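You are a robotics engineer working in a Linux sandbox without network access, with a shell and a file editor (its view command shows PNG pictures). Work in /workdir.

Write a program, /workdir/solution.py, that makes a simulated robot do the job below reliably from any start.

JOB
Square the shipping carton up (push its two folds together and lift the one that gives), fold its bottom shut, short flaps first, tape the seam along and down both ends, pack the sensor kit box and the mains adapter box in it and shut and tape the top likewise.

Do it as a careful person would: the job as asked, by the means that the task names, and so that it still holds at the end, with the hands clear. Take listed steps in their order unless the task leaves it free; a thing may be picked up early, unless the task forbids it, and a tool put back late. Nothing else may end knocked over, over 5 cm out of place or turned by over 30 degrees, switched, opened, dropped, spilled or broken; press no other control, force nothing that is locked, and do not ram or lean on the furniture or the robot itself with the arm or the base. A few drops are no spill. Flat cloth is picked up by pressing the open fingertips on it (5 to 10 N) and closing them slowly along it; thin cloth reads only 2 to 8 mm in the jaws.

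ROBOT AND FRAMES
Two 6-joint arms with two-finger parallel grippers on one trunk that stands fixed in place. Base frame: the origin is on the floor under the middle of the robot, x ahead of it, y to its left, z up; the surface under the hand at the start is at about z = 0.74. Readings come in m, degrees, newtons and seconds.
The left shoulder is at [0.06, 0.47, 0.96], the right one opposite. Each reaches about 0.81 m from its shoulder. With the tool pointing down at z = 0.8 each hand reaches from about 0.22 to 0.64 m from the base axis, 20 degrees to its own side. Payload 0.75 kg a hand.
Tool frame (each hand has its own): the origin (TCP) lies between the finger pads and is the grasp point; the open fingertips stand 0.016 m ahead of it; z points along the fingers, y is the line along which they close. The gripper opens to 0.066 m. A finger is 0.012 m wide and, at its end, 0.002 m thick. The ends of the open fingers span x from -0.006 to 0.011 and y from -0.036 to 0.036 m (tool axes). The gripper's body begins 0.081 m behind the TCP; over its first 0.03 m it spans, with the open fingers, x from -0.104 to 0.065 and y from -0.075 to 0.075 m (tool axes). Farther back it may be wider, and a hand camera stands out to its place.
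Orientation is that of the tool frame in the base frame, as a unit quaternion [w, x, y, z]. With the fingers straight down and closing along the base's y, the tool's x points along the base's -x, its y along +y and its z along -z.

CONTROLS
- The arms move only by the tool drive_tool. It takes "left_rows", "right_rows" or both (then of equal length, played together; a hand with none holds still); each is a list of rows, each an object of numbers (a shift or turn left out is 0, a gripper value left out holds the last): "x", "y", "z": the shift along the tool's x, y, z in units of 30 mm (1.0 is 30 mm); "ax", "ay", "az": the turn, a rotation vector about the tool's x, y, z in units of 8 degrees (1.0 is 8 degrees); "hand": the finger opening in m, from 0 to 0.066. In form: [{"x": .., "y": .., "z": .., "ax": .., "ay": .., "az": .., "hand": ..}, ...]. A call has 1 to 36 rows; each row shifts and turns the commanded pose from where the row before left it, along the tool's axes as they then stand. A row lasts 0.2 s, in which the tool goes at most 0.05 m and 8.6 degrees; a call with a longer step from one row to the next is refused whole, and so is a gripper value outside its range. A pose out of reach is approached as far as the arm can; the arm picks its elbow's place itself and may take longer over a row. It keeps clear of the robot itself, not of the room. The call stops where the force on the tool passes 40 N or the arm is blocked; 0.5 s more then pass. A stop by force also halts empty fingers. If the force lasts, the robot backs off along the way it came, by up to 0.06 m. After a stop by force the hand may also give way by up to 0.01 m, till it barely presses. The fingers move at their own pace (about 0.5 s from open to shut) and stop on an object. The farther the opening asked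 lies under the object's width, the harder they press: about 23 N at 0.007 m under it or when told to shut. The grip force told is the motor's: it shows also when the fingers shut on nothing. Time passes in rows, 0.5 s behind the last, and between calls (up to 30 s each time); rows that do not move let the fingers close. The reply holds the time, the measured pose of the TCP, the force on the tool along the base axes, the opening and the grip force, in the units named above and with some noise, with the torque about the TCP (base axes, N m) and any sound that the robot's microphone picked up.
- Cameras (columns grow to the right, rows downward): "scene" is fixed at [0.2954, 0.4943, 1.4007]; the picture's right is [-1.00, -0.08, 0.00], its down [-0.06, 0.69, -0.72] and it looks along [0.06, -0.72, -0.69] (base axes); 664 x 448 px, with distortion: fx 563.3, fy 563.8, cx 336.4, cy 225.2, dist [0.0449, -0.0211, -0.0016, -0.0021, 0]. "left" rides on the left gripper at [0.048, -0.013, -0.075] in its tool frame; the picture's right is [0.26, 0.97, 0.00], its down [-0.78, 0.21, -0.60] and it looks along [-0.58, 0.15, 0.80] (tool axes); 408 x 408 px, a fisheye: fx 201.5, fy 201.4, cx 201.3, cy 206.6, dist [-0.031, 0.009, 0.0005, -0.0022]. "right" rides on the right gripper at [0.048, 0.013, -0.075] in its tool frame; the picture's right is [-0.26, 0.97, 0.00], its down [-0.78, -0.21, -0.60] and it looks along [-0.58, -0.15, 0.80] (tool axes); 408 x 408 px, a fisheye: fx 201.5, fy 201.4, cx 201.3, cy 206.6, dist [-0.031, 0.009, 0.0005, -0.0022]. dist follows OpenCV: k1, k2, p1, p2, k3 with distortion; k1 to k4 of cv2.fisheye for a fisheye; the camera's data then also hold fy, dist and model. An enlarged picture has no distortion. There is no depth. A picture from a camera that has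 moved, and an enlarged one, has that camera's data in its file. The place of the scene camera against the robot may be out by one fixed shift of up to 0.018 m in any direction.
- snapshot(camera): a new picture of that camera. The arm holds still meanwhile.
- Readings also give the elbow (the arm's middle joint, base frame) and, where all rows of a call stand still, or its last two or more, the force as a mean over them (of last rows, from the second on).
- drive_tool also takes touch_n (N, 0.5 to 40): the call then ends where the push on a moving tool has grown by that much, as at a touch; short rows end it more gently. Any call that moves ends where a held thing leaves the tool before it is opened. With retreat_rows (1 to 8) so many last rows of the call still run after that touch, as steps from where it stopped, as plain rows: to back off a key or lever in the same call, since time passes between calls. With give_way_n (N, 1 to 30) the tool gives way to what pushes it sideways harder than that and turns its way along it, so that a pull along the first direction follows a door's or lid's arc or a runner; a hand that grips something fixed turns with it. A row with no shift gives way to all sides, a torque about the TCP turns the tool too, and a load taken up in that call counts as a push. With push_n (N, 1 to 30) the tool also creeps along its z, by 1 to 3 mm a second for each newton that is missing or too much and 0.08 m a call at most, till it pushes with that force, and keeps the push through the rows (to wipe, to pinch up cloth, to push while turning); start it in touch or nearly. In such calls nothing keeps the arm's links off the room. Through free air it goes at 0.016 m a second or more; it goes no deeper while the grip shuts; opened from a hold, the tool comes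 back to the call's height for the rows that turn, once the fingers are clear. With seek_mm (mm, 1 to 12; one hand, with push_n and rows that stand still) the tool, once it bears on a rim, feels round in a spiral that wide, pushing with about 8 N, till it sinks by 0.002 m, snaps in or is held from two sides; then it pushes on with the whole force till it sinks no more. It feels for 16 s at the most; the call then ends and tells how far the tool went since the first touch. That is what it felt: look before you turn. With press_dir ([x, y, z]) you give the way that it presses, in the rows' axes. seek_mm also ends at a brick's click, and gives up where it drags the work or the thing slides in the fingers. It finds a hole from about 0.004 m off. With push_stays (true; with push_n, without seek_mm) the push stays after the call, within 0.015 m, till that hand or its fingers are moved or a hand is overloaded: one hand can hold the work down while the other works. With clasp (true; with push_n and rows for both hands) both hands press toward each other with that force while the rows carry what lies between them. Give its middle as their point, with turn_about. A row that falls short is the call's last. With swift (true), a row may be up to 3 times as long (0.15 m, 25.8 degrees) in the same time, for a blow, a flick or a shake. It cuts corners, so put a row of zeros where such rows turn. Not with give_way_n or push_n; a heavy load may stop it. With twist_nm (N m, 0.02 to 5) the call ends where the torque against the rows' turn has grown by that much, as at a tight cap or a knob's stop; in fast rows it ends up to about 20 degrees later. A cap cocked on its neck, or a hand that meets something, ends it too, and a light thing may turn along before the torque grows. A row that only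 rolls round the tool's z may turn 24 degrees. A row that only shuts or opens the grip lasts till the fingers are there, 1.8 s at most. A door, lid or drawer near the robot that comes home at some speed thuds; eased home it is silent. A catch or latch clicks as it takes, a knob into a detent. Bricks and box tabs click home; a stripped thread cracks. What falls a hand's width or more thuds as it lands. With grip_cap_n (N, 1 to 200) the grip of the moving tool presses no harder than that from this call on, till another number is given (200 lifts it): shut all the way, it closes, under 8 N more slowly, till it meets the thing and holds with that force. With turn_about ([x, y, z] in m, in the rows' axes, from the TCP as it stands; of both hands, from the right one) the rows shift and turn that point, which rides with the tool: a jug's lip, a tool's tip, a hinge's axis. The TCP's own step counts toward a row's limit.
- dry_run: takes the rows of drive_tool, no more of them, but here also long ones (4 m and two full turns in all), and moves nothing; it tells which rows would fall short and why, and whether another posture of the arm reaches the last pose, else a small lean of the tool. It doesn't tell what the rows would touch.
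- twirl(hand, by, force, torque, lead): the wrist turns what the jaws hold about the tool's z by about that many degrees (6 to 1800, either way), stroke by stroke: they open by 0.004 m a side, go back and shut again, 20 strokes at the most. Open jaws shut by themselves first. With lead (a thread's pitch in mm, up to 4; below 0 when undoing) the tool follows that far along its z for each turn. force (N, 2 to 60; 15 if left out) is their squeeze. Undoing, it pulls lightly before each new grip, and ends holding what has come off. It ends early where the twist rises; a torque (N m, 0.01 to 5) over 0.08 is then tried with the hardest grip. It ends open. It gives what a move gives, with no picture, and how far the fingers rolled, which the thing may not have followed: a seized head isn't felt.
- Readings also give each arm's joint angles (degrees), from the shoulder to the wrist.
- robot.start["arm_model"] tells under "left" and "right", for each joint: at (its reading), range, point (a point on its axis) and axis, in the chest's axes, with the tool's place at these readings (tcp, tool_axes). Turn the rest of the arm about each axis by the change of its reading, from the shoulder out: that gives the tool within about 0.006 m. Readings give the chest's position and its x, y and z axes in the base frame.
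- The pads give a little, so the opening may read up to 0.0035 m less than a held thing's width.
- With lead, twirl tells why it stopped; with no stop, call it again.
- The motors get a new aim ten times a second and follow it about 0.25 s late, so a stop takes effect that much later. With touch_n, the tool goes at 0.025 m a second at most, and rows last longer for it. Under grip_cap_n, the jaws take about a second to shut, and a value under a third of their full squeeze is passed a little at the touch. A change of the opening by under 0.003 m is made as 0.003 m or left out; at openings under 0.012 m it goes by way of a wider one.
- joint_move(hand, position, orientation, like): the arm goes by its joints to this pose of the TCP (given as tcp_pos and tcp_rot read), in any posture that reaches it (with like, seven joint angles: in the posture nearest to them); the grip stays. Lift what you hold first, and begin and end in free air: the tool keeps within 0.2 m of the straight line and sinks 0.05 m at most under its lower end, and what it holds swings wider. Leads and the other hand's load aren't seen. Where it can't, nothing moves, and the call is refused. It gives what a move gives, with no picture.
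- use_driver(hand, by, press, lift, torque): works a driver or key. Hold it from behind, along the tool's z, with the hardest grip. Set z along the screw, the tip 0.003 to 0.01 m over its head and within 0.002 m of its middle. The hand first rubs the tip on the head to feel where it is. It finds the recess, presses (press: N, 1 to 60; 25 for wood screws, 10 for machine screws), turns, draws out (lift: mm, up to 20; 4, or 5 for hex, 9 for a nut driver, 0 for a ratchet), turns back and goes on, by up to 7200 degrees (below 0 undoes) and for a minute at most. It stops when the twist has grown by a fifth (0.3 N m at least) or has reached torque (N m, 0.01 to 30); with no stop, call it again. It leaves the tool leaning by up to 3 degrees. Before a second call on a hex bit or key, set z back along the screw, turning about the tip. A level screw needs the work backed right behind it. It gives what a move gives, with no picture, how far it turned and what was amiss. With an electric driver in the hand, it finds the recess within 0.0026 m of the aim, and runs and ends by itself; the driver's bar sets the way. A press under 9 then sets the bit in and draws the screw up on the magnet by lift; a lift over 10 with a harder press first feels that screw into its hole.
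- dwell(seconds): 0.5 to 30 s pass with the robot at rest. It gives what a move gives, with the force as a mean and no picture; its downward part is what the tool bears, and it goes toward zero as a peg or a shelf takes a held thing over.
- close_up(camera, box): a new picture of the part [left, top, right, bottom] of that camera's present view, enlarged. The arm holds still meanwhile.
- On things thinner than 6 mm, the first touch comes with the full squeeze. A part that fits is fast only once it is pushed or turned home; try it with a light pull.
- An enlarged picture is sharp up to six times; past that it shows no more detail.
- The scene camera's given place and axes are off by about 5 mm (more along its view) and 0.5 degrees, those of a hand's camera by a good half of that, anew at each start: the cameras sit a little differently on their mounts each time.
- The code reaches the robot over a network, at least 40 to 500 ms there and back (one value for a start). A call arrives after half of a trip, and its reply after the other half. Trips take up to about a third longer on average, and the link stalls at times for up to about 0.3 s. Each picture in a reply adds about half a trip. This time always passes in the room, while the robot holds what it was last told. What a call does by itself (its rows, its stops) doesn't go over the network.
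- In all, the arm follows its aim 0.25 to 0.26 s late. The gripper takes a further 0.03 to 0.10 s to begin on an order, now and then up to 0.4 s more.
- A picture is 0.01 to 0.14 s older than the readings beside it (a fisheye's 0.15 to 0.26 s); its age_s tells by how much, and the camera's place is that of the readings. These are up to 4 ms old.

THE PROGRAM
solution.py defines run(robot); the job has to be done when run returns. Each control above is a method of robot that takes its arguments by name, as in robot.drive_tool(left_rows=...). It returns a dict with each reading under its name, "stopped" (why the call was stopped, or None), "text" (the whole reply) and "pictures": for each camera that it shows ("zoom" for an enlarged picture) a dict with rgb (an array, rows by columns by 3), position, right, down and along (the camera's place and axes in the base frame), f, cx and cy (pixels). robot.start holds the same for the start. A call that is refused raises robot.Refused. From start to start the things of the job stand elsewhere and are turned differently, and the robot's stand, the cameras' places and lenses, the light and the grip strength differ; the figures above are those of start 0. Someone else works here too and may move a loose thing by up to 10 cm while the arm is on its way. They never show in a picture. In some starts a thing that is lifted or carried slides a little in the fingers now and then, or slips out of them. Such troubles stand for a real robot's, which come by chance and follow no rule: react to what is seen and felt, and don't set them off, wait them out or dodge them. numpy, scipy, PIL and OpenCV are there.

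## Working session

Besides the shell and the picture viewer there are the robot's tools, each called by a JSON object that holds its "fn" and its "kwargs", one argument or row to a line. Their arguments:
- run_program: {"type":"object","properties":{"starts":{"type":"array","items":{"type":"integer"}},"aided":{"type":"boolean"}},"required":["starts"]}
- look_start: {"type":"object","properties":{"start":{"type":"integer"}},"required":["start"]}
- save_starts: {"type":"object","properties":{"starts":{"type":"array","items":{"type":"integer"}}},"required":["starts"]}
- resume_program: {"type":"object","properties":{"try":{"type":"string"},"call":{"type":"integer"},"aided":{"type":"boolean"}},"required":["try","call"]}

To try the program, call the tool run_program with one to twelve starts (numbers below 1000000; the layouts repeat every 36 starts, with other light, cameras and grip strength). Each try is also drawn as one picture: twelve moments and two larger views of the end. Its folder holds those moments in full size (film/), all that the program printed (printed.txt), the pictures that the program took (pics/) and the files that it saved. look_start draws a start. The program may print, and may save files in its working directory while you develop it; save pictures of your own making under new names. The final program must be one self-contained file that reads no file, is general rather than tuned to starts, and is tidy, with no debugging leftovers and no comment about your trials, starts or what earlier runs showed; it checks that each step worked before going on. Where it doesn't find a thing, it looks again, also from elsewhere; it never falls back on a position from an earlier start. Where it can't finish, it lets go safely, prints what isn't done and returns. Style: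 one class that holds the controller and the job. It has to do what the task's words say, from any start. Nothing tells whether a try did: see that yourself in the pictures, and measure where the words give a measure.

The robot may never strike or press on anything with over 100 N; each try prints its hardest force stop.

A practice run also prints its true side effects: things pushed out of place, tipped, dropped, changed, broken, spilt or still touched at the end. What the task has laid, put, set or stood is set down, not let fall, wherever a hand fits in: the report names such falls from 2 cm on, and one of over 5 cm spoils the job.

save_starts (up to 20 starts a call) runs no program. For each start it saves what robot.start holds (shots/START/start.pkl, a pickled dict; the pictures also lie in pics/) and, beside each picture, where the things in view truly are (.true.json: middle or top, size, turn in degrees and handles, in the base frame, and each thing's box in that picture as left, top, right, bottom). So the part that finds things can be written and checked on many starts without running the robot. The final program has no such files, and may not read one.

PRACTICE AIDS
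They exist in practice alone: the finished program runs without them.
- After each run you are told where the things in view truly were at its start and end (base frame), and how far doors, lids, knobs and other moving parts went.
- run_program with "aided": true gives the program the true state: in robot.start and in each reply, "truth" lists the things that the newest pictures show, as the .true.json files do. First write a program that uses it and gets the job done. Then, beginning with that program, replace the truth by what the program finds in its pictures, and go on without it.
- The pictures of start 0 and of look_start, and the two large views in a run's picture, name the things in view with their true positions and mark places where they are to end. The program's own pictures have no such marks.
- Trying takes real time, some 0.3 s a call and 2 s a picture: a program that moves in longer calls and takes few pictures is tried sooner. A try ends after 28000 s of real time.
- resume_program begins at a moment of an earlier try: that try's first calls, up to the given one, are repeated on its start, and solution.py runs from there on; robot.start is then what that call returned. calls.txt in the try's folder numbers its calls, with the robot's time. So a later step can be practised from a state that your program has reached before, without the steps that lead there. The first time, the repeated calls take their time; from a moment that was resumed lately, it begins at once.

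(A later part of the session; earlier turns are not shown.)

```bash
cd /workdir && sed -n 1,300p src/e_job.py
```

```text
class Job(Sight):
    def __init__(self, robot):
        super().__init__(robot)
        self.stance, self.flaps, self.shear = "flat", dict.fromkeys(FLAPS, 0.0), 0.0
        self.last_seen, self.packed = [], set()
        self.pitches = cycle((58, 54, 61))
        self.gun_home, self.strip_laid, self.steer = None, False, 0.0

    def station(self):
        return float(np.clip(0.39, self.edge + 0.11, self.edge + 0.21))

    def middle(self):
        return vec(self.station(), 0, 90)

    # ---- the two boxes

    def grips_on(self, name):
        centre, yaw = self.things[name]
        tools = [(aim(yaw + back, pitch, roll), 1 + pitch / 45 - roll / 900) for back in (0, 180) for pitch in (90, 76, 62, 48)
                 for roll in (0, 180)]
        return [(h, [(centre + Z * up - R[:, 2] * off, R) for up, off in ((0.012, 0.08), (0.012, 0), (0.07, 0))], merit)
                for h in HANDS for R, merit in tools]

    def come_to(self, name, choice, width=0.066, within=0.02):
        """Take a hand to the start of the way that `choice()` gives for a thing, until the thing is seen to have stayed.

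        Gives the hand, and the way moved to where the thing now shows."""
        for _ in range(4):
            before, yaw = self.things[name]
            (hand, way), = self.approach(choice(), grip=width).items()
            if self.recheck(name, [self.look(hand)]) < within:
                self.note("pick " + name)
                centre, now = self.things[name]
                swing = turn(2, wrap(now - yaw, 180))
                return hand, [(centre + swing @ (p - before), swing @ R) for p, R in way]
        raise Trouble(f"the {name} doesn't stay put")

    def pick(self, name, grips):
        """Lift a box by the best of the grips that `grips(name)` offers; gives the hand."""
        hand, way = self.come_to(name, lambda: self.choose(grips(name), [name], 0.066))
        self.go(0.015, **{hand: blend(way[0], way[1], 0.6)})
        self.settle(hand)
        self.go(0.01, **{hand: way[1]})
        self.grip(**{hand: 0.03})
        if not 0.037 < self.opening(hand) < 0.059:
            self.release(hand)
            raise Trouble(f"the grip on the {name} missed")
        (p, R), (centre, yaw) = self.pose(hand), self.things[name]
        self.hold(hand, name, R.T @ (centre - p) * (1, 0, 1), way[1][1].T @ turn(2, yaw), BOX_BALLS)
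        del self.solids[name]
        self.go(0.012, **{hand: way[2]})
        return hand

    def hold(self, hand, name, offset, axes, balls):
        """Note what a hand holds, and where its middle and its axes lie in the tool's frame."""
        self.held[hand] = dict(name=name, offset=offset, axes=axes, width=self.opening(hand),
                               balls=np.c_[offset + balls[:, :3] @ axes.T, balls[:, 3]])

    def drawing_choice(self, name):
        """A way to draw a box towards the middle of the table with a fingertip on its lid."""
        centre, yaw = self.things[name]
        pull = 0.08 * unit(vec(self.station(), 0.05, centre[2]) - centre)
        ahead, options = heading(yaw) * np.sign(heading(yaw) @ pull), []
        for h, lead, swing, pitch, roll in product(HANDS, (0.15, 0.36), (0, -25, 25, -50, 50), (55, 45, 70, 39, 85), (90, -90, 0)):
            point = centre + Z * 0.02 + ahead * lead * BOXES[name][0]
            R = aim(bearing(point - self.shoulder[h]) + swing, pitch, roll)
            moves = (Z * 0.04 - 0.04 * R[:, 2], Z * 0.025, 0 * Z, pull, pull + Z * 0.04, pull + Z * 0.05 - 0.05 * R[:, 2])
            options.append((h, [tips_at(point + move, R) for move in moves], 1 - lead - 0.2 * (pitch < 40)))
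        return self.choose(options, [name], 0)

    def draw_nearer(self, name):
        """Draw a box that can't be gripped where it lies into the open."""
        hand, way = self.come_to(name, partial(self.drawing_choice, name))
        centre, yaw = self.things[name]
        self.grip(**{hand: 0})
        self.go(0.012, **{hand: way[1]})
        self.go(0.008, push={hand: -5 * Z}, **{hand: way[2]})
        self.go(0.008, **{hand: way[3]})
        self.go(0.012, push={hand: np.zeros(3)}, **{hand: way[4]})
        self.note_place(name, (*(centre + way[3][0] - way[2][0])[:2], yaw))
        self.go(0.02, {hand: 0.066}, **{hand: way[5]})
        self.recheck(name, [self.look(hand)])

    def put_on_deck(self, hand):
        name, offset, axes = (self.held[hand][key] for key in ("name", "offset", "axes"))
        spots = [vec(0.1, y, DECK + 0.02) for y in (0.085, -0.045, 0.215)]
        spots = [spot for spot in spots if all(np.linalg.norm(spot - self.things[other][0]) > 0.12 for other in BOXES if other != name)]
        options = [(hand, [(spot + Z * up - R @ offset, R) for up in (0.06, 0.003, 0.07)], 0.7 ** k)
                   for k, spot in enumerate(spots) for yaw in range(0, 360, 30) for R in [turn(2, yaw) @ axes.T]]
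        way = self.approach(self.choose(options, ["load"]))[hand]
        self.go(0.008, **{hand: way[1]})
        self.release(hand)
        p, R = way[1]
        self.note_place(name, (*(p + R @ offset)[:2], bearing(R @ axes[:, 0])), DECK)
        self.go(0.015, **{hand: way[2]})
        self.stand_by(hand)

    def park(self, name):
        """Set a box aside on the robot's deck, which clears the table and brings it within the left hand's reach."""
        if self.things[name][0][2] > DECK and self.choose(self.deck_grips(name), [name], 0.066)[0]:
            return
        for _ in range(3):
            if self.choose(self.grips_on(name), [name], 0.066)[3] > 3:
                break
            self.draw_nearer(name)
        self.put_on_deck(self.pick(name, self.grips_on))

    # ---- opening the carton

    def see_pack(self):
        centre = self.things[PACK][0]
        attitudes = [(yaw, pitch) for pitch in (70, 58) for yaw in (55, 30, 80)]
        return self.recheck(PACK, [self.watch("right", centre, attitudes, 0.24)])

    def sliding_options(self, hand, goal, swing, reach=1):
        """Ways for a fingertip, on its own side of the flat carton or amid it, to slide the carton to a goal and turn it."""
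        (centre, yaw), options = self.things[PACK], []
        for turned, pitch, roll in product((0, 25, -25, 50), (75, 62, 50, 42), (90, -90)):
            out = heading(SIDE[hand] * (90 + turned) - swing / 2)
            arm = reach * out * min((0.14, 0.085) / (abs(out @ turn(2, yaw))[:2] + 1e-6)) + Z * 0.001
            points = [centre + arm + Z * 0.045, centre + arm] + [goal + turn(2, swing * share) @ arm for share in (0, 0.5, 1)]
            R = aim(bearing(goal + arm - self.shoulder[hand]), pitch, roll)
            if points[1][0] > self.edge + 0.02:
                options.append((hand, [tips_at(p, R) for p in points + [points[-1] + Z * 0.05]], 1 - abs(turned) / 100))
        return options

    def opening_room(self, centre, yaw, pitch):
        return min(10, least(self.opening_choices(centre, yaw, pitch)))

    def line_up_pack(self, pitch):
        """Slide the flat carton under the fingertips to where it can be opened, its folds to the left and right."""
        goals = [(vec(max(self.station() - nearer, self.edge + 0.115), y, TABLE + 0.007), square)
                 for nearer, square, y in product((0, 0.025, 0.05), (-90, -97), (-0.06, -0.045, -0.03))]
        goal, square = max(goals, key=lambda goal: min(self.opening_room(goal[0] + off, goal[1], pitch)
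                                                       for off in (-0.015 * Y, 0.015 * Y, 0.01 * X)))
        if 'DRAW' in globals(): print('   goal', goal, square)
        for _ in range(7):
            self.see_pack()
            self.note("pack")
            centre, yaw = self.things[PACK]
            move, swing = goal - centre, np.clip(wrap(square - yaw), -40, 40)
            if np.linalg.norm(move) < 0.025 and abs(swing) < 5 and self.opening_room(centre, yaw, pitch):
                return
            end = goal
            choices = [self.choose(self.sliding_options(h, end, swing), [PACK, "table"], 0) for h in HANDS]
            if not all(choice[0] for choice in choices):
                end, swing = centre + move * min(1, 0.12 / np.linalg.norm(move)), 0
                choices = [self.choose([way for h in HANDS for way in self.sliding_options(h, end, 0, 0)], [PACK, "table"], 0)]
            ways = self.approach(*choices, grip=0)
            self.go(0.008, push={h: -5 * Z for h in ways}, **{h: ways[h][1] for h in ways})
            self.go(0.01, **{h: ways[h][2:-1] for h in ways})
            self.go(0.012, push={h: np.zeros(3) for h in ways}, **{h: ways[h][-1] for h in ways})
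            self.note_place(PACK, (*end[:2], yaw + swing))
            self.stand_by("left")
        raise Trouble("the flat carton doesn't slide into place")

    def opening_choices(self, centre, yaw, pitch):
        """Ways for the left hand to stop its fold, and for the right one to lift the other about the crease under it."""
        u, base = heading(yaw), vec(*centre[:2], TABLE)
        stops = [(-0.197, 0.06), (-0.197, 0.001), (-0.172, 0.001), (-0.22, 0.008), (-0.27, 0.04)]
        lifts = [(0.194, 0.06, pitch), (0.194, 0.011 * heading(pitch)[0], pitch), (0.194, 0.011 * heading(pitch)[0], pitch)]
        lifts += [(*((0.04, 0.002) + 0.154 * heading(angle)[:2]), np.interp(angle, (12, 55, 110), (pitch, 78, 88))) for angle, _ in OPENING]
        lifts.append((0.035, 0.195, 86))
        left = [("left", [tips_at(base + u * s + Z * up, aim(yaw, 42, roll)) for s, up in stops], 1) for roll in (90, -90)]
        right = [("right", [tips_at(base + u * s + Z * up, aim(yaw + 180, p)) for s, up, p in lifts], 1)]
        return self.choose(left, [PACK, "table"], 0), self.choose(right, [PACK, "table"], 0.03)

    def lift_fold(self, pitch):
        """Push the folds together and lift the right one, which gives, until the walls stand past the square.

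        With its heel on the table, a finger at this pitch meets the fold on its crease, where the least force does."""
        centre, yaw = self.things[PACK]
        u, free = heading(yaw), {h: np.zeros(3) for h in HANDS}
        left, right = self.opening_choices(centre, yaw, pitch)
        ways = {**self.approach(right, grip=0.03), **self.approach(left, grip=0)}
        self.go(0.012, **{h: (way[1][0] + Z * 0.012, way[1][1]) for h, way in ways.items()})
        self.go(0.002, push={h: -4 * Z for h in HANDS}, **{h: (way[1][0] - Z * 0.002, way[1][1]) for h, way in ways.items()})
        rise = {h: self.pose(h)[0][2] - way[1][0][2] + 0.0012 for h, way in ways.items()}
        stop, lift = ([(p + Z * rise[h], R) for p, R in ways[h]] for h in HANDS)
        self.go(push=free, left=stop[1], right=lift[1])
        self.settle(*HANDS, within=0.001)
        self.note(f"pop rise {rise}")
        self.go(0.003, left=stop[2])
        self.go(push={"left": 4 * u, "right": -4 * u}, left=[stop[2]] * 6, right=lift[2])
        spans = []
        for k, (angle, force) in enumerate(OPENING):
            along, up, _ = force * heading(angle)
            poses = {"left": stop[2]} if k < 8 else {}
            self.go(0.008, push={"left": max(along, 1) * u - Z, "right": -along * u - up * Z}, right=lift[k + 3], **poses)
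            spans.append(np.linalg.norm(self.tips("left") - self.tips("right")))
            self.note(f"pop {angle} {spans[-1]:.3f}")
            if spans[0] < 0.345 or (k == 4 and spans[4] > spans[1] - 0.01):
                self.go(0.01, push={"left": 3 * u - Z, "right": -3 * u}, left=stop[2], right=lift[3])
                self.go(0.01, push=free, left=stop[1::-1], right=[blend(lift[1], lift[0], 0.2), lift[0]])
                raise Trouble("the flat carton doesn't open")
            if k == 5:
                del self.solids[PACK]
                self.place_carton("lying", *(centre - u * 0.03)[:2], yaw + 180, 20)
            if k == 7:
                self.go(0.015, push={"left": free["left"]}, left=stop[-2:])
        self.go(0.02, push=free, right=lift[-1])

    def square_up(self):
        if self.stance == "flat":
            pitch = next(self.pitches)
            self.line_up_pack(pitch)
            self.mark('lined')
            self.lift_fold(pitch)
        try:
            self.see_carton(spread=0.012, shear=12)
            require(self.shear < 50, "the carton has fallen flat again")
        except Trouble:
            self.stance, self.last_seen = "flat", []
            del self.solids["carton"]
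            self.find(PACK)
            raise

    # ---- the opened carton

    def spot(self, along=0.0, across=0.0, up=0.0):
        """A point of the carton: along its seam to the left, across it to the near side, and up from its middle."""
        return self.carton[0] + self.carton[1] @ vec(along, across, up)

    def place_carton(self, stance, x, y, yaw, shear=0.0, **flaps):
        self.stance, self.place, self.shear = stance, vec(x, y, yaw), shear
        self.flaps.update(flaps)
        self.carton = centre, C = carton_frame(stance, x, y, yaw, shear if stance == "lying" else 0)
        if stance == "lying":
            self.solids["carton"] = block(centre, (2 * (LONG + abs(C[:, 1] @ C[:, 0]) * WIDE), 0.25, 2 * (centre[2] - TABLE)), turn(2, yaw))
            return
        top = centre[2] + HIGH_HINGE
        self.solids["carton"] = block((x, y, (top + TABLE) / 2), (2 * (LONG + SKIN), 2 * (WIDE + SKIN), top - TABLE), C)
        for name, angle in self.flaps.items():
            hinge, axes = flap_frame(name, angle)
            size = (2 * abs(axes[:, 0] @ (LONG, WIDE, 0)), FLAP, 2 * SKIN)
            self.solids[name] = block(centre + C @ (hinge + axes[:, 1] * FLAP / 2), size, C @ axes)

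    def carton_state(self, **flaps):
        return self.stance, np.r_[self.place, self.shear, list({**self.flaps, **flaps}.values())]

    def carton_views(self, *hands):
        point, turned = vec(*self.carton[0][:2], max(self.carton[0][2], 0.83)), wrap(self.place[2] - 90)
        return [self.watch(h, point, [(turned / (1 + (h == "left")) - SIDE[h] * yaw, pitch)
                                      for pitch in (50, 60, 42) for yaw in (55, 40, 70)], 0.27) for h in hands]

    def fit_carton(self, views, stance, guess, spread, shear=3):
        """The carton's state near a guess, and the share of its outline that shows there."""
        shape = (shut_shape if min(guess[-2:]) > 80 else carton_shape)(stance)
        values, quality = self.locate(views, shape, guess, np.r_[spread, spread, 400 * spread, shear, [8] * 4])
        return values, quality * any(in_sight(view, vec(*values[:2], MIDDLE_HEIGHT[stance])) for view in views)

    def confirm_carton(self, hand):
        values, quality = self.fit_carton(self.carton_views(hand), *self.carton_state(), 0.008)
        if 'DRAW' in globals(): print('   confirm', ((values[:3] - self.place) * (1000, 1000, 1)).round(), round(quality, 2))
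        require(quality > 0.42 and np.linalg.norm(values[:2] - self.place[:2]) < 0.02, "the carton has been moved")

    def see_carton(self, *others, spread=0.008, shear=3):
        """Fit the carton to new views and give these. It is as it should now be, as last seen, or in another given state."""
        states = [self.carton_state(), *self.last_seen, *others]
        for elsewhere in (False, True):
            views = self.overview("left", (75,)) + self.overview("right", (75,)) if elsewhere else self.carton_views(*HANDS)
            fits = []
            for move in NEARBY:
                for stance, guess in states:
                    moved = guess + np.r_[move, np.zeros(5)]
                    fits.append((stance, *self.fit_carton(views, stance, moved, 0.018 if any(move) else spread, shear)))
                stance, values, quality = max(fits, key=lambda fit: fit[2])
                if quality > 0.53:
                    break
            if quality > 0.42:
                self.place_carton(stance, *values[:4], **dict(zip(FLAPS, values[4:])))
                self.last_seen = [self.carton_state()]
                self.seen(values, [fit[2] for fit in fits], states[0][1])
                return views
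        raise Trouble("can't find the carton")

    def clasp_ways(self, begin, end, rolls, tool_roll, contact, pitches, gaps=(0.035, 0.035)):
        """Both hands' poses for clasping the short walls and rolling the carton over about its seam to a new place."""
        first, last = begin[2], end[2]
        start = vec(*begin[:2], MIDDLE_HEIGHT[self.stance])
        finish = vec(*end[:2], MIDDLE_HEIGHT["inverted" if self.stance == "lying" else "upright"] + 0.003)
        a, b = (centre + turn(2, yaw) @ turn(0, roll) @ contact for centre, yaw, roll in zip((start, finish), (first, last), rolls))
        middle = vec(*(a + b)[:2] / 2, 0.915)
        stages = [(a + Z * 0.03, first, 0, gaps), (a, first, 0, gaps), (a, first, 0, (0, 0)), (a + Z * 0.04, first, 0, (0, 0))]
        stages += [(middle, (first + last) / 2, share, (0, 0)) for share in np.linspace(0, 1, 7)]
        stages += [(b + Z * 0.03, last, 1, (0, 0)), (b, last, 1, (0, 0)), (b, last, 1, (0.035, 0.035)), (b + Z * 0.05, last, 1, (0.05, 0.05))]
        ways = {h: [] for h in HANDS}
        for point, yaw, share, offs in stages:
            C = turn(2, yaw) @ turn(0, rolls[0] + (rolls[1] - rolls[0]) * share)
            pitch = pitches[0] + (pitches[1] - pitches[0]) * (1 - np.cos(np.pi * share)) / 2
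            for h, off in zip(HANDS, offs):
                tool = C @ aim(90 + 90 * SIDE[h], pitch, tool_roll)
                ways[h].append(tips_at(point + C[:, 0] * SIDE[h] * (LONG + SKIN + off), tool))
        return ways

    def clasp(self, choices, width, force):
        """Go through both hands' ways, pressing the fingertips on the short walls from the third pose on."""
        ways = self.approach(*choices, grip=width)
        across = [unit(left[0] - right[0]) * force for left, right in zip(ways["left"], ways["right"])]
        for part, pace, pressing in ((slice(1, 2), 0.016, 0), (slice(2, 3), 0.008, 1), (slice(3, 4), 0.012, 1),
```

```bash
cd /workdir && sed -n 301,560p src/e_job.py
```

```text
                                     (slice(4, -3), 0.013, 1), (slice(-3, -2), 0.008, 1), (slice(-2, None), 0.014, 0)):
            self.go(pace, push={h: -SIDE[h] * pressing * np.array(across[part]) for h in HANDS},
                    **{h: ways[h][part] for h in HANDS})
            self.note(f"clasp {part.start}")

    def on_carton(self, hand, ways, width, merits=None):
        options = [(hand, way, merit) for way, merit in zip(ways, merits or [1] * len(ways))]
        return self.choose(options, ["carton", *FLAPS], width)

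    def from_above(self, hand, ways, width, merits):
        return self.on_carton(hand, [[(way[0][0] + Z * 0.05, way[0][1])] + way for way in ways], width, merits)

    def descend(self, *choices, grip):
        """Bring hands down along ways that were chosen from above, and give the rest of these ways by hand."""
        ways = {h: way[1:] for h, way in self.approach(*choices, grip=grip, exactly=False).items()}
        self.go(0.015, **{h: way[0] for h, way in ways.items()})
        self.settle(*ways)
        return ways

    def stand_up(self):
        """Clasp the lying carton square and stand it on its top flaps."""
        if self.stance == "lying":
            lean = WIDE * np.sin(np.radians(self.shear))
            self.place[:2] += heading(self.place[2])[:2] * lean
            ways = self.clasp_ways(self.place, self.middle(), (-90, 0), 0, vec(0, -0.014, 0), (0, 0), (0.02, 0.025 + 2 * lean))
            self.clasp([self.on_carton(h, [ways[h]], 0.05) for h in HANDS], 0.05, 8)
            self.place_carton("inverted", *self.middle())
            self.see_carton(spread=0.012, shear=8)
        require(self.stance == "inverted", "the carton doesn't stand")

    def turning_choices(self, begin, end):
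        options = [self.clasp_ways(begin, end, (0, roll), tool_roll, vec(0, 0, -0.018), (8, -8))
                   for roll in (180, -180) for tool_roll in (180, 0)]
        return max(([self.on_carton(h, [ways[h]], 0.05) for h in HANDS] for ways in options), key=least)

    def turn_over(self):
        if self.stance == "inverted":
            places = [self.middle() + (-nearer, left, 0) for nearer, left in ((0, 0), (0, 0.025), (0.02, 0.025), (0.02, 0.05))]
            place = max(places, key=lambda place: min(least(self.turning_choices(place - (0, 0.012, 0), place)), 8))
            self.carry(place, 0.015)
            self.clasp(self.turning_choices(self.place, place), 0.05, 6)
            self.place_carton("upright", *place, **dict.fromkeys(FLAPS, 0.0))
            self.see_carton(spread=0.012)
        require(self.stance == "upright", "the carton is still upside down")

    def carry_choices(self, start, end, lift):
        """Ways to move the carton between two fingertips. These grip the card when they meet it squarely or at a wide slant."""
        stages = [(0, 0.03, 0.04), (0, 0, 0.03), (0, 0, 0)] + [(share, lift, 0) for share in np.linspace(0, 1, 4)]
        stages += [(1, 0.001, 0), (1, 0.001, 0.03), (1, 0.04, 0.05)]
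        frames = [(*carton_frame(self.stance, *(start + (end - start) * share)), up, off) for share, up, off in stages]
        attitudes = list(product((0, 25, -25, 50, -50), (90, -90)))
        return [self.on_carton(h, [[tips_at(p + C @ (SIDE[h] * (LONG + SKIN + off), 0, 0.015 + up),
                                            C @ turn(0, cant) @ aim(90 + 90 * SIDE[h], 51, roll)) for p, C, up, off in frames]
                                   for cant, roll in attitudes], 0, [1 - abs(cant) / 200 for cant, _ in attitudes])
                for h in HANDS]

    def carry(self, end, within=0.012):
        """Move the carton to a place (x, y, yaw); once it is packed, it slides."""
        for _ in range(3):
            if np.linalg.norm((self.place - end) * (1, 1, 0.003)) < within:
                return
            self.clasp(self.carry_choices(self.place, vec(*end), 0.015 * (self.stance == "inverted")), 0, 4.5)
            self.place_carton(self.stance, *end)
            self.see_carton()

    # ---- flaps

    def on_flap(self, name, angle, radius, off=0.0):
        """A point off the outer face of an upper flap that is folded in by `angle`, and the way to push it in."""
        hinge, axes = flap_frame(name, angle)
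        return self.spot(*(hinge + axes @ (0, radius, SKIN + off))), -self.carton[1] @ axes[:, 2]

    def crease_choice(self, hand):
        """A way to fold a short flap right down with one finger and pinch it against its wall, so that it stays."""
        t, w = self.carton[1].T[:2]
        out = t * SIDE[hand]
        stages = [(0, 0.035, 22)] + [(a, 0.002, lean) for a, lean in zip(SHORT_FOLD, (22, 20, 16, 12, 8, 8))]
        ways = []
        for pitch in (72, 64):
            way = []
            for angle, off, lean in stages:
                R = rotation(np.cross(Z, out) * np.radians(lean)) @ aim(bearing(-w), pitch)
                finger = R[:, 1] * np.sign(R[:, 1] @ out) * 0.034
                way.append(tips_at(self.on_flap(hand, angle, 0.045, off)[0] - w * 0.035 + finger, R))
            pinch = tips_at(self.spot(SIDE[hand] * (LONG - 0.002), -0.035, LOW_HINGE - 0.024), R)
            ways.append(way + [pinch, (pinch[0] + Z * 0.07 + out * 0.015, R), (pinch[0] + Z * 0.13 + out * 0.06, R)])
        return self.from_above(hand, ways, 0.066, [1, 0.8])

    def reach_flaps(self, **flaps):
        """Bring hands to flaps, each given as its name and its (angle, radius, distance off) stages; gives their ways.

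        Closed fingertips come from their own side; two open ones on the near flap keep the carton from turning."""
        t, w = self.carton[1].T[:2]
        ways = {}
        for hand, (name, stages) in flaps.items():
            points = np.array([self.on_flap(name, *stage)[0] for stage in stages])
            outside, yaw, width = np.sign(stages[0][2]), bearing(-SIDE[hand] * t), 0
            if name in HANDS:
                points, attitudes = points - 0.035 * w, product(yaw + vec(0, 12, -12), (42, 34), (90, -90))
            elif name == "near" and outside > 0:
                points, attitudes, width = points + 0.014 * t, product([bearing(-w)], (30, 38)), 0.066
            else:
                attitudes = product(yaw + outside * vec(12, 0, -15), (62, 55, 46))
            options = [[tips_at(p, aim(*attitude)) for p in points] for attitude in attitudes]
            choice = self.from_above(hand, options, width, [0.95 ** k for k in range(len(options))])
            ways.update(self.descend(choice, grip=width))
        return ways

    def back(self, hand, wall):
        """Put a hand against a wall, so that the carton can't slide away from the other; gives the way off."""
        off = 0.007 if wall == "far" else 0.001
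        clear, backing = self.reach_flaps(**{hand: (wall, [(0, -0.014, 0.035), (0, -0.014, off)])})[hand]
        self.go(0.008, **{hand: backing})
        return {hand: [clear, (clear[0] + Z * 0.05, clear[1])]}

    def fold(self, ways, names, angles, force):
        """Go on through the hands' ways, pushing flaps through a row of angles; a hand without a way pushes back."""
        push = {h: np.array([force * min(k, 1) * self.on_flap(names[h], min(angle, 90), 0)[1] for k, angle in enumerate(angles)])
                for h in ways}
        self.go(0.01, **{h: ways[h][1] for h in ways})
        self.note("fold 0")
        ways = {h: ways[h][1:len(angles) + 1] for h in ways}
        for h, mate in zip(HANDS, HANDS[::-1]):
            if h not in ways:
                ways[h], push[h] = [self.goal(h)] * len(angles), self.push[h] - push[mate] * (0.8, 0.8, 0)
        self.go(0.009, push=push, **ways)
        self.note("fold end")

    def crease(self, hand):
        """Fold a short flap right down, and keep it pinched against its wall; gives the way off."""
        ways = self.descend(self.crease_choice(hand), grip=0.066)
        self.fold(ways, {hand: hand}, SHORT_FOLD, 3.5)
        self.go(0.01, push={hand: np.zeros(3)}, **{hand: ways[hand][-3]})
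        self.note("short down")
        self.grip(**{hand: 0.004})
        self.note("pinched")
        self.place_carton(self.stance, *self.place, **{hand: 98})
        return {hand: ways[hand][-2:]}

    def fold_flap(self, hand, name, last=90):
        """Fold a flap down and stay on it, pressing the carton to the table; gives the way off."""
        radius = 0.042 if name in HANDS else 0.056
        angles = np.linspace(np.clip(self.flaps[name] - 15, -12, 20), last, 6)
        stages = [(min(angles[0], self.flaps[name]), 0.04)] + [(a, 0.004) for a in angles] + [(65, 0.005), (40, 0.015), (25, 0.05)]
        ways = self.reach_flaps(**{hand: (name, [(angle, radius, off) for angle, off in stages])})
        self.fold(ways, {hand: name}, angles, 3.5)
        self.go(push={hand: -8 * Z}, **{hand: [self.goal(hand)] * 2})
        self.place_carton(self.stance, *self.place, **{name: last})
        self.note("long down")
        return {hand: ways[hand][-3:]}

    def fold_short_flaps(self):
        """Fold the left flap against the right hand, then the right flap while the left wall is pinched.

        Over the boxes the right flap can't be creased, so there the right hand stays on it."""
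        self.carry(self.middle(), 0.025)
        if max(self.flaps["near"], self.flaps["far"]) > 10:
            self.splay_long_flaps()
        backing, off = self.back("right", "right"), self.crease("left")
        self.go(0.015, **backing)
        if self.packed:
            self.fold_flap("right", "right", 116)
        else:
            off.update(self.crease("right"))
        self.grip(**dict.fromkeys(off, 0.066))
        self.go(0.02, **off)

    def let_up(self, ways, hand, name):
        """Leave a long flap, which springs back halfway, and check that the hand had it right down."""
        tips = self.tips(hand)
        self.go(0.012, push={h: np.zeros(3) for h in ways}, **ways)
        self.place_carton(self.stance, *self.place, **{n: 50 for n in ("near", "far") if self.flaps[n] > 80})
        self.last_seen = []
        self.see_carton()
        _, across, up = (tips - self.carton[0]) @ self.carton[1]
        if 'DRAW' in globals(): print('   let up', name, round(1000 * (WIDE - across * FLAPS[name][1])), round(1000 * (up - HIGH_HINGE)))
        down = np.degrees(np.arctan2(WIDE - across * FLAPS[name][1], max(up - HIGH_HINGE - 0.006, 0.008))) > 62
        self.place_carton(self.stance, *self.place, **{name: 50 if down else 15})
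        self.last_seen = []
        require(down, f"the {name} flap didn't go down")

    def folded(self, *names):
        return all(self.flaps[name] > (68 if name in HANDS else 32) for name in names)

    def shut_bottom(self):
        """The empty carton slides easily, so one hand always backs it against the other."""
        if not self.folded(*HANDS):
            self.fold_short_flaps()
            self.see_carton()
            self.mark('short')
        require(self.folded(*HANDS), "a short flap stands out")
        for hand, name, mate, wall in (("right", "far", "left", "near"), ("left", "near", "right", "far")):
            if not self.folded(name):
                self.carry(self.middle(), 0.025)
                self.let_up({**self.back(mate, wall), **self.fold_flap(hand, name)}, hand, name)

    def shut_top(self):
        """The right hand holds its flap until the near flap keeps it in."""
        if not self.folded("near"):
            self.fold_short_flaps()
            off = self.fold_flap("left", "near")
            self.shift(0.012, right=0.04 * Z - 0.06 * self.carton[1][:, 0])
            self.place_carton(self.stance, *self.place, right=90)
            self.let_up(off, "left", "near")
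            self.mark('near')
        if not self.folded("far"):
            self.carry(self.middle(), 0.04)
            self.let_up({**self.fold_flap("left", "near"), **self.fold_flap("right", "far")}, "right", "far")

    def splay_long_flaps(self):
        """Bend the long flaps outwards, so that a hand fits into the carton."""
        names, angles = {"left": "near", "right": "far"}, (0, -25, -50, -72)
        stages = [(a, 0.052, -0.007) for a in angles] + [(-25, 0.052, -0.03)]
        t = self.carton[1][:, 0]
        ways = self.reach_flaps(**{h: (name, [(max(self.flaps[name], 0), 0.052, -0.03)] + stages) for h, name in names.items()})
        self.fold(ways, names, angles, -2.5)
        self.go(0.012, push={h: np.zeros(3) for h in HANDS}, **{h: ways[h][-1] for h in HANDS})
        self.shift(0.02, **{h: Z * 0.06 + SIDE[h] * 0.02 * t for h in HANDS})
        self.place_carton(self.stance, *self.place, near=-32, far=-32)
        self.see_carton()

    # ---- packing

    def deck_grips(self, name):
        centre, yaw = self.things[name]
        return [("left", [(centre + Z * up, aim(yaw + back, 83)) for up in (0.09, 0.021, 0.08)], 1) for back in (0, 180)]

    def is_packed(self, name):
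        centre, C = self.carton
        return np.all(abs((self.things[name][0] - centre) @ C)[:2] < (LONG, WIDE))

    def pack(self, name):
        """Take a box from the deck and set it down in the carton, across the seam."""
        if not self.is_packed(name):
            self.park(name)
            self.carry(self.middle(), 0.025)
            if max(self.flaps["near"], self.flaps["far"]) > -18:
                self.splay_long_flaps()
            require(max(self.flaps["near"], self.flaps["far"]) < -18, "the long flaps don't stay open")
            self.pick(name, self.deck_grips)
            self.confirm_carton("right")
            w, way = self.carton[1][:, 1], []
            for along, height, lean in SET_DOWN[name]:
                R = rotation(w * np.radians(lean)) @ aim(bearing(-w), 83)
                way.append((vec(*self.spot(along)[:2], TABLE + height) - R @ self.held["left"]["offset"], R))
            self.approach(self.choose([("left", way, 1)], ["load", "carton", *FLAPS], 0.066))
            for pose in way[1:]:
                self.go(0.008, left=pose)
                self.note("lower " + name)
                require(self.pose("left")[0][2] - pose[0][2] < 0.02, f"the {name} doesn't go down into the carton")
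            self.release("left")
            self.note_place(name, (*self.spot(along)[:2], bearing(w)))
            self.go(0.01, left=way[-2::-1])
            self.recheck(name, [self.look("left")])
            self.see_carton()
            require(self.is_packed(name), f"the {name} isn't in the carton")
        del self.solids[name]
        self.packed.add(name)
```

```bash
cd /workdir && cat src/d_sight.py
```

```text
class Sight(Arms):
    def __init__(self, robot):
        super().__init__(robot)
        self.mount = {h: np.zeros(3) for h in HANDS}
        one_arm = np.diag([0.6, 0.5, 0.6, 2.7, 1.2, 2.8]) ** 2
        self.doubt = block_diag(one_arm, one_arm)
        self.things = {}
        self.lie = "face up"
        self.solids["unknown"] = block((0.55, 0, TABLE), (0.7, 1.6, 0.26))

    # ---- looking

    def look(self, hand):
        picture = self.call("snapshot", camera=hand)["pictures"][hand]
        q, (p, R) = self.reading(hand)
        y = self.opening(hand) / 2
        mate = HANDS[hand == "left"]
        fingers = [(0.002, s * (y + out), z, r) for s in (-1, 1)
                   for out, z, r in ((0.001, 0.011, 0.008), (0.004, 0, 0.011), (0.008, -0.013, 0.015),
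                                     (0.013, -0.028, 0.02), (0.022, -0.04, 0.026), (0.02, -0.06, 0.026))]
        view = {key: picture[key] for key in ("f", "fy", "cx", "cy", "dist")}
        view.update(hand=hand, reading=(q, (p, R)), colour=cv2.GaussianBlur(picture["rgb"].astype("f4"), (0, 0), 0.7) + 12,
                    camera=((picture["position"] - p) @ R, np.array([picture[k] for k in ("right", "down", "along")]) @ R),
                    fingers=np.array(fingers), mate=self.spheres(mate, self.joints(mate)))
        return self.placed(view)

    def placed(self, view):
        """A view with its camera and the robot's outline where the calibration now puts them."""
        hand, (q, pose) = view["hand"], view["reading"]
        p, R = self.corrected(hand, q, pose)
        axes, shifts = self.levers(hand, q + self.offset[hand], TIP * Z)
        slopes = np.zeros((6, 2, 6))
        slopes[:, HANDS.index(hand)] = np.hstack([axes, np.radians(shifts)]).T
        centres, radii = view["mate"]
        return dict(view, position=p + R @ (view["camera"][0] + self.mount[hand]), axes=view["camera"][1] @ R.T,
                    tips=p + TIP * R[:, 2], slopes=slopes.reshape(6, 12),
                    robot=(np.vstack([p + view["fingers"][:, :3] @ R.T, centres]), np.r_[view["fingers"][:, 3], radii + 0.008]))

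    def watch(self, hand, point, attitudes, distance):
        """Look at a point from the first of the (yaw, pitch, roll) attitudes that can be had, or else from the shoulder."""
        tools = [aim(*attitude) for attitude in attitudes]
        tools += [aim(bearing(point - self.shoulder[hand]), pitch) for pitch in (55, 70, 38)]
        options = [(hand, [tips_at(point - R[:, 2] * distance, R)], 0.9 ** k) for k, R in enumerate(tools)]
        self.approach(self.choose(options, width=0.066), grip=0.066, exactly=False)
        return self.look(hand)

    def overview(self, hand, pitches=(92, 66)):
        """Look over a hand's half of the table."""
        y = 0.14 if hand == "left" else -0.3
        spots = [(vec(0.34 + (92 - pitch) * 0.0015, y, 1.05), pitch) for pitch in pitches]
        return [self.watch(hand, spot, [(0, pitch), (0, pitch - 8), (0, pitch + 8)], 0) for spot, pitch in spots]

    def fit(self, views, shape, guess, scatter, reaches=(20, 8, 4)):
        """Fit a shape's values and corrections of the joint offsets, whose common covariance is `scatter`."""
        n = len(guess)
        slopes = block_diag(np.eye(n), np.vstack([view["slopes"] for view in views]))
        noise = np.r_[np.zeros(n), np.tile([0.25] * 3 + [0.001] * 3, len(views))]
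        prior, spread = np.r_[guess, np.zeros(6 * len(views))], slopes @ scatter @ slopes.T + np.diag(noise ** 2)
        values, left, quality = align(views, shape, prior, spread, reaches)
        gain = np.linalg.solve(spread, slopes @ scatter).T
        return np.r_[guess, np.zeros(12)] + gain @ (values - prior), scatter - gain @ (spread - left) @ gain.T, quality

    def locate(self, views, shape, guess, spread):
        """A shape's values near a guess, and the share of its outline that shows there."""
        values, _, quality = self.fit(views, shape, guess, block_diag(np.diag(spread) ** 2, self.doubt))
        return values[:-12], quality

    def shape_of(self, name, floor, lie):
        if name == GUN:
            axes, height = LIES[lie]
            return lambda v: gun_shape(vec(v[0], v[1], TABLE + height), turn(2, v[2]) @ axes)
        if name == PACK:
            return pack_shape
        return box_shape(name, floor, carton_shape(self.stance)(self.carton_state()[1])[0] if self.stance == "upright" else ())

    def search(self, name, views, floor=TABLE):
        """Where on the table or the deck a thing shows in some views; None if it doesn't."""
        best, merit = None, 0
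        for guess, score in candidates(views, name, floor):
            for end, lie in product((0,) if name in BOXES else (0, 180), LIES if name == GUN else [self.lie]):
                values, quality = self.locate(views, self.shape_of(name, floor, lie), guess + (0, 0, end), (0.012, 0.012, 5))
                if 'LOUD' in globals(): print('   search', name, lie, values, round(score, 2), round(quality, 2))
                on_deck = gap_to(self.solids["deck"], vec(*values[:2], DECK - 0.01)) < 0
                least = 0.3 if name == PACK else 0.48
                if on_deck == (floor == DECK) and score > 0.12 and quality > least and score * quality ** 2 > merit:
                    best, merit, self.lie = values, score * quality ** 2, lie
        return best

    def note_place(self, name, values, floor=TABLE):
        """Keep a thing's place (x, y, yaw) and keep clear of it."""
        x, y, yaw = values
        height = {GUN: LIES[self.lie][1], PACK: 0.007}.get(name, 0.02)
        centre, R = vec(x, y, floor + height), turn(2, yaw)
        self.things[name] = centre, wrap(yaw)
        if name == GUN:
            R = R @ LIES[self.lie][0]
            self.solids[GUN] = block(centre + R @ (0.157, 0.018, 0), (0.172, 0.127, 0.058), R)
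            self.solids["handle"] = block(centre, (0.14, 0.03, 0.04), R)
        else:
            self.solids[name] = block(centre, (0.36, 0.25, 0.014) if name == PACK else BOXES[name], R)

    def find(self, name, views=()):
        """Find a thing in the views at hand, or else in new ones from elsewhere."""
        for pitches in (None, (92, 66), (80, 55)):
            if pitches:
                views = self.overview("left", pitches) + self.overview("right", pitches)
            for floor in (TABLE, DECK) if name in BOXES else (TABLE,):
                if views and (values := self.search(name, views, floor)) is not None:
                    return self.note_place(name, values, floor)
        raise Trouble(f"can't find the {name}")

    def recheck(self, name, views):
        """Look for a thing where it was, or else all over the table; tell by how much its place has changed."""
        before, yaw = self.things[name]
        floor = DECK if before[2] > DECK else TABLE
        values, quality = self.locate(views, self.shape_of(name, floor, self.lie), (*before[:2], yaw), (0.008, 0.008, 4))
        if 'DRAW' in globals(): print('   recheck', name, values, round(quality, 2))
        if quality > (0.38 if name == PACK else 0.55):
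            self.note_place(name, values, floor)
        else:
            self.find(name, views)
        centre, now = self.things[name]
        return np.linalg.norm(centre - before) + 0.001 * abs(wrap(now - yaw))

    # ---- getting ready

    def calibrate(self, views):
        """Find the joints' offsets from how the flat carton shows in one view after another."""
        scatter = None
        for view in views:
            view, quality = self.placed(view), 0
            if scatter is not None:
                values, narrowed, quality = self.fit([view], pack_shape, place, scatter, (30, 14, 7, 4))
            if quality < 0.38 and (guess := self.search(PACK, [view])) is not None:
                fresh = block_diag(np.diag([0.04, 0.04, 8]) ** 2, self.doubt)
                values, narrowed, quality = self.fit([view], pack_shape, guess, fresh)
            if 'LOUD' in globals(): print('   calib', view['hand'], round(quality, 2), values if quality else '')
            if quality >= 0.38:
                place, scatter, self.doubt = values[:3], narrowed, narrowed[3:, 3:]
                self.note_place(PACK, place)
                for hand, change in zip(HANDS, values[3:].reshape(2, 6)):
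                    self.offset[hand] = self.offset[hand] + change
                    self.target[hand] = self.target[hand] + change

    def map_table(self, views):
        """Find the table's near edge and what else stands on the table."""
        matches, sights = zip(*(chart(view, "table", TABLE) for view in views))
        free = np.any([cv2.medianBlur(match.astype(np.float32), 5) > 0.38 for match in matches], 0)
        seen = np.any(sights, 0)
        share = free.sum(1) / np.maximum(seen.sum(1), 20)
        self.edge = GRID[np.argmax(share > 0.5), 0, 0]
        other = seen & ~free & (GRID[..., 0] > self.edge + 0.02)
        for name in (KIT, ADAPTER, GUN, "handle"):
            other &= gap_to(self.solids[name], GRID + Z * (TABLE + 0.02)) > (0.012 if name in BOXES else 0.03)
        tall = cv2.morphologyEx(other.astype(np.uint8), cv2.MORPH_OPEN, np.ones((9, 9), np.uint8)) > 0
        fronts = np.where(tall, GRID[..., 0], 1.0).min(0)
        first = 0
        for j in range(1, len(fronts) + 1):
            if j == len(fronts) or np.ptp(fronts[first:j + 1]) > 0.02:
                x, (y0, y1) = fronts[first:j].min(), GRID[0, [first, j - 1], 1]
                if x < self.edge + 0.5:
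                    self.solids[f"clutter {j}"] = block((x + 0.2, (y0 + y1) / 2, TABLE), (0.43, y1 - y0 + 0.03, 0.26))
                first = j
        self.solids["back"] = block((self.edge + 0.65, 0, TABLE), (0.3, 1.6, 0.62))
        del self.solids["unknown"]

    def survey(self):
        views = {}
        for hand in HANDS if self.tips("right")[1] < -0.15 else HANDS[::-1]:
            self.mount[hand] = np.zeros(3)
            views[hand] = self.overview(hand)
            view = dict(views[hand][-1], robot=(np.zeros((0, 3)), np.zeros(0)))
            p, R = self.pose(hand)
            error = align([view], finger_shape(p, R), np.zeros(6), np.diag([0.25] * 3 + [0.003] * 3) ** 2, (14, 6, 3))[0]
            self.mount[hand] = error[3:] @ R - 0.002 * Z
        views = [self.placed(view) for view in views["right"] + views["left"]]
        self.find(PACK, views)
        for hand, attitudes in (("right", [(80, 70, 0), (60, 52, 90)]), ("left", [(-45, 68, 0), (-90, 55, 0), (-90, 52, 90)])):
            for yaw, pitch, roll in attitudes:
                others = [(yaw * share, pitch - lower, roll) for lower in (0, 10, 20) for share in (1, 0.7, 0.45)]
                with suppress(Trouble):
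                    views.append(self.watch(hand, self.things[PACK][0], others, 0.24))
            self.stand_by(hand)
        self.calibrate(views)
        views = [self.placed(view) for view in views]
        for name in (GUN, KIT, ADAPTER):
            self.find(name, views[:4])
        self.map_table(views)

    def stand_by(self, *hands):
        for hand in hands:
            self.approach(self.choose([(hand, [tips_at(vec(0.3, 0.36 * SIDE[hand], 1.06), aim(0, 80))], 1)]), exactly=False)
```

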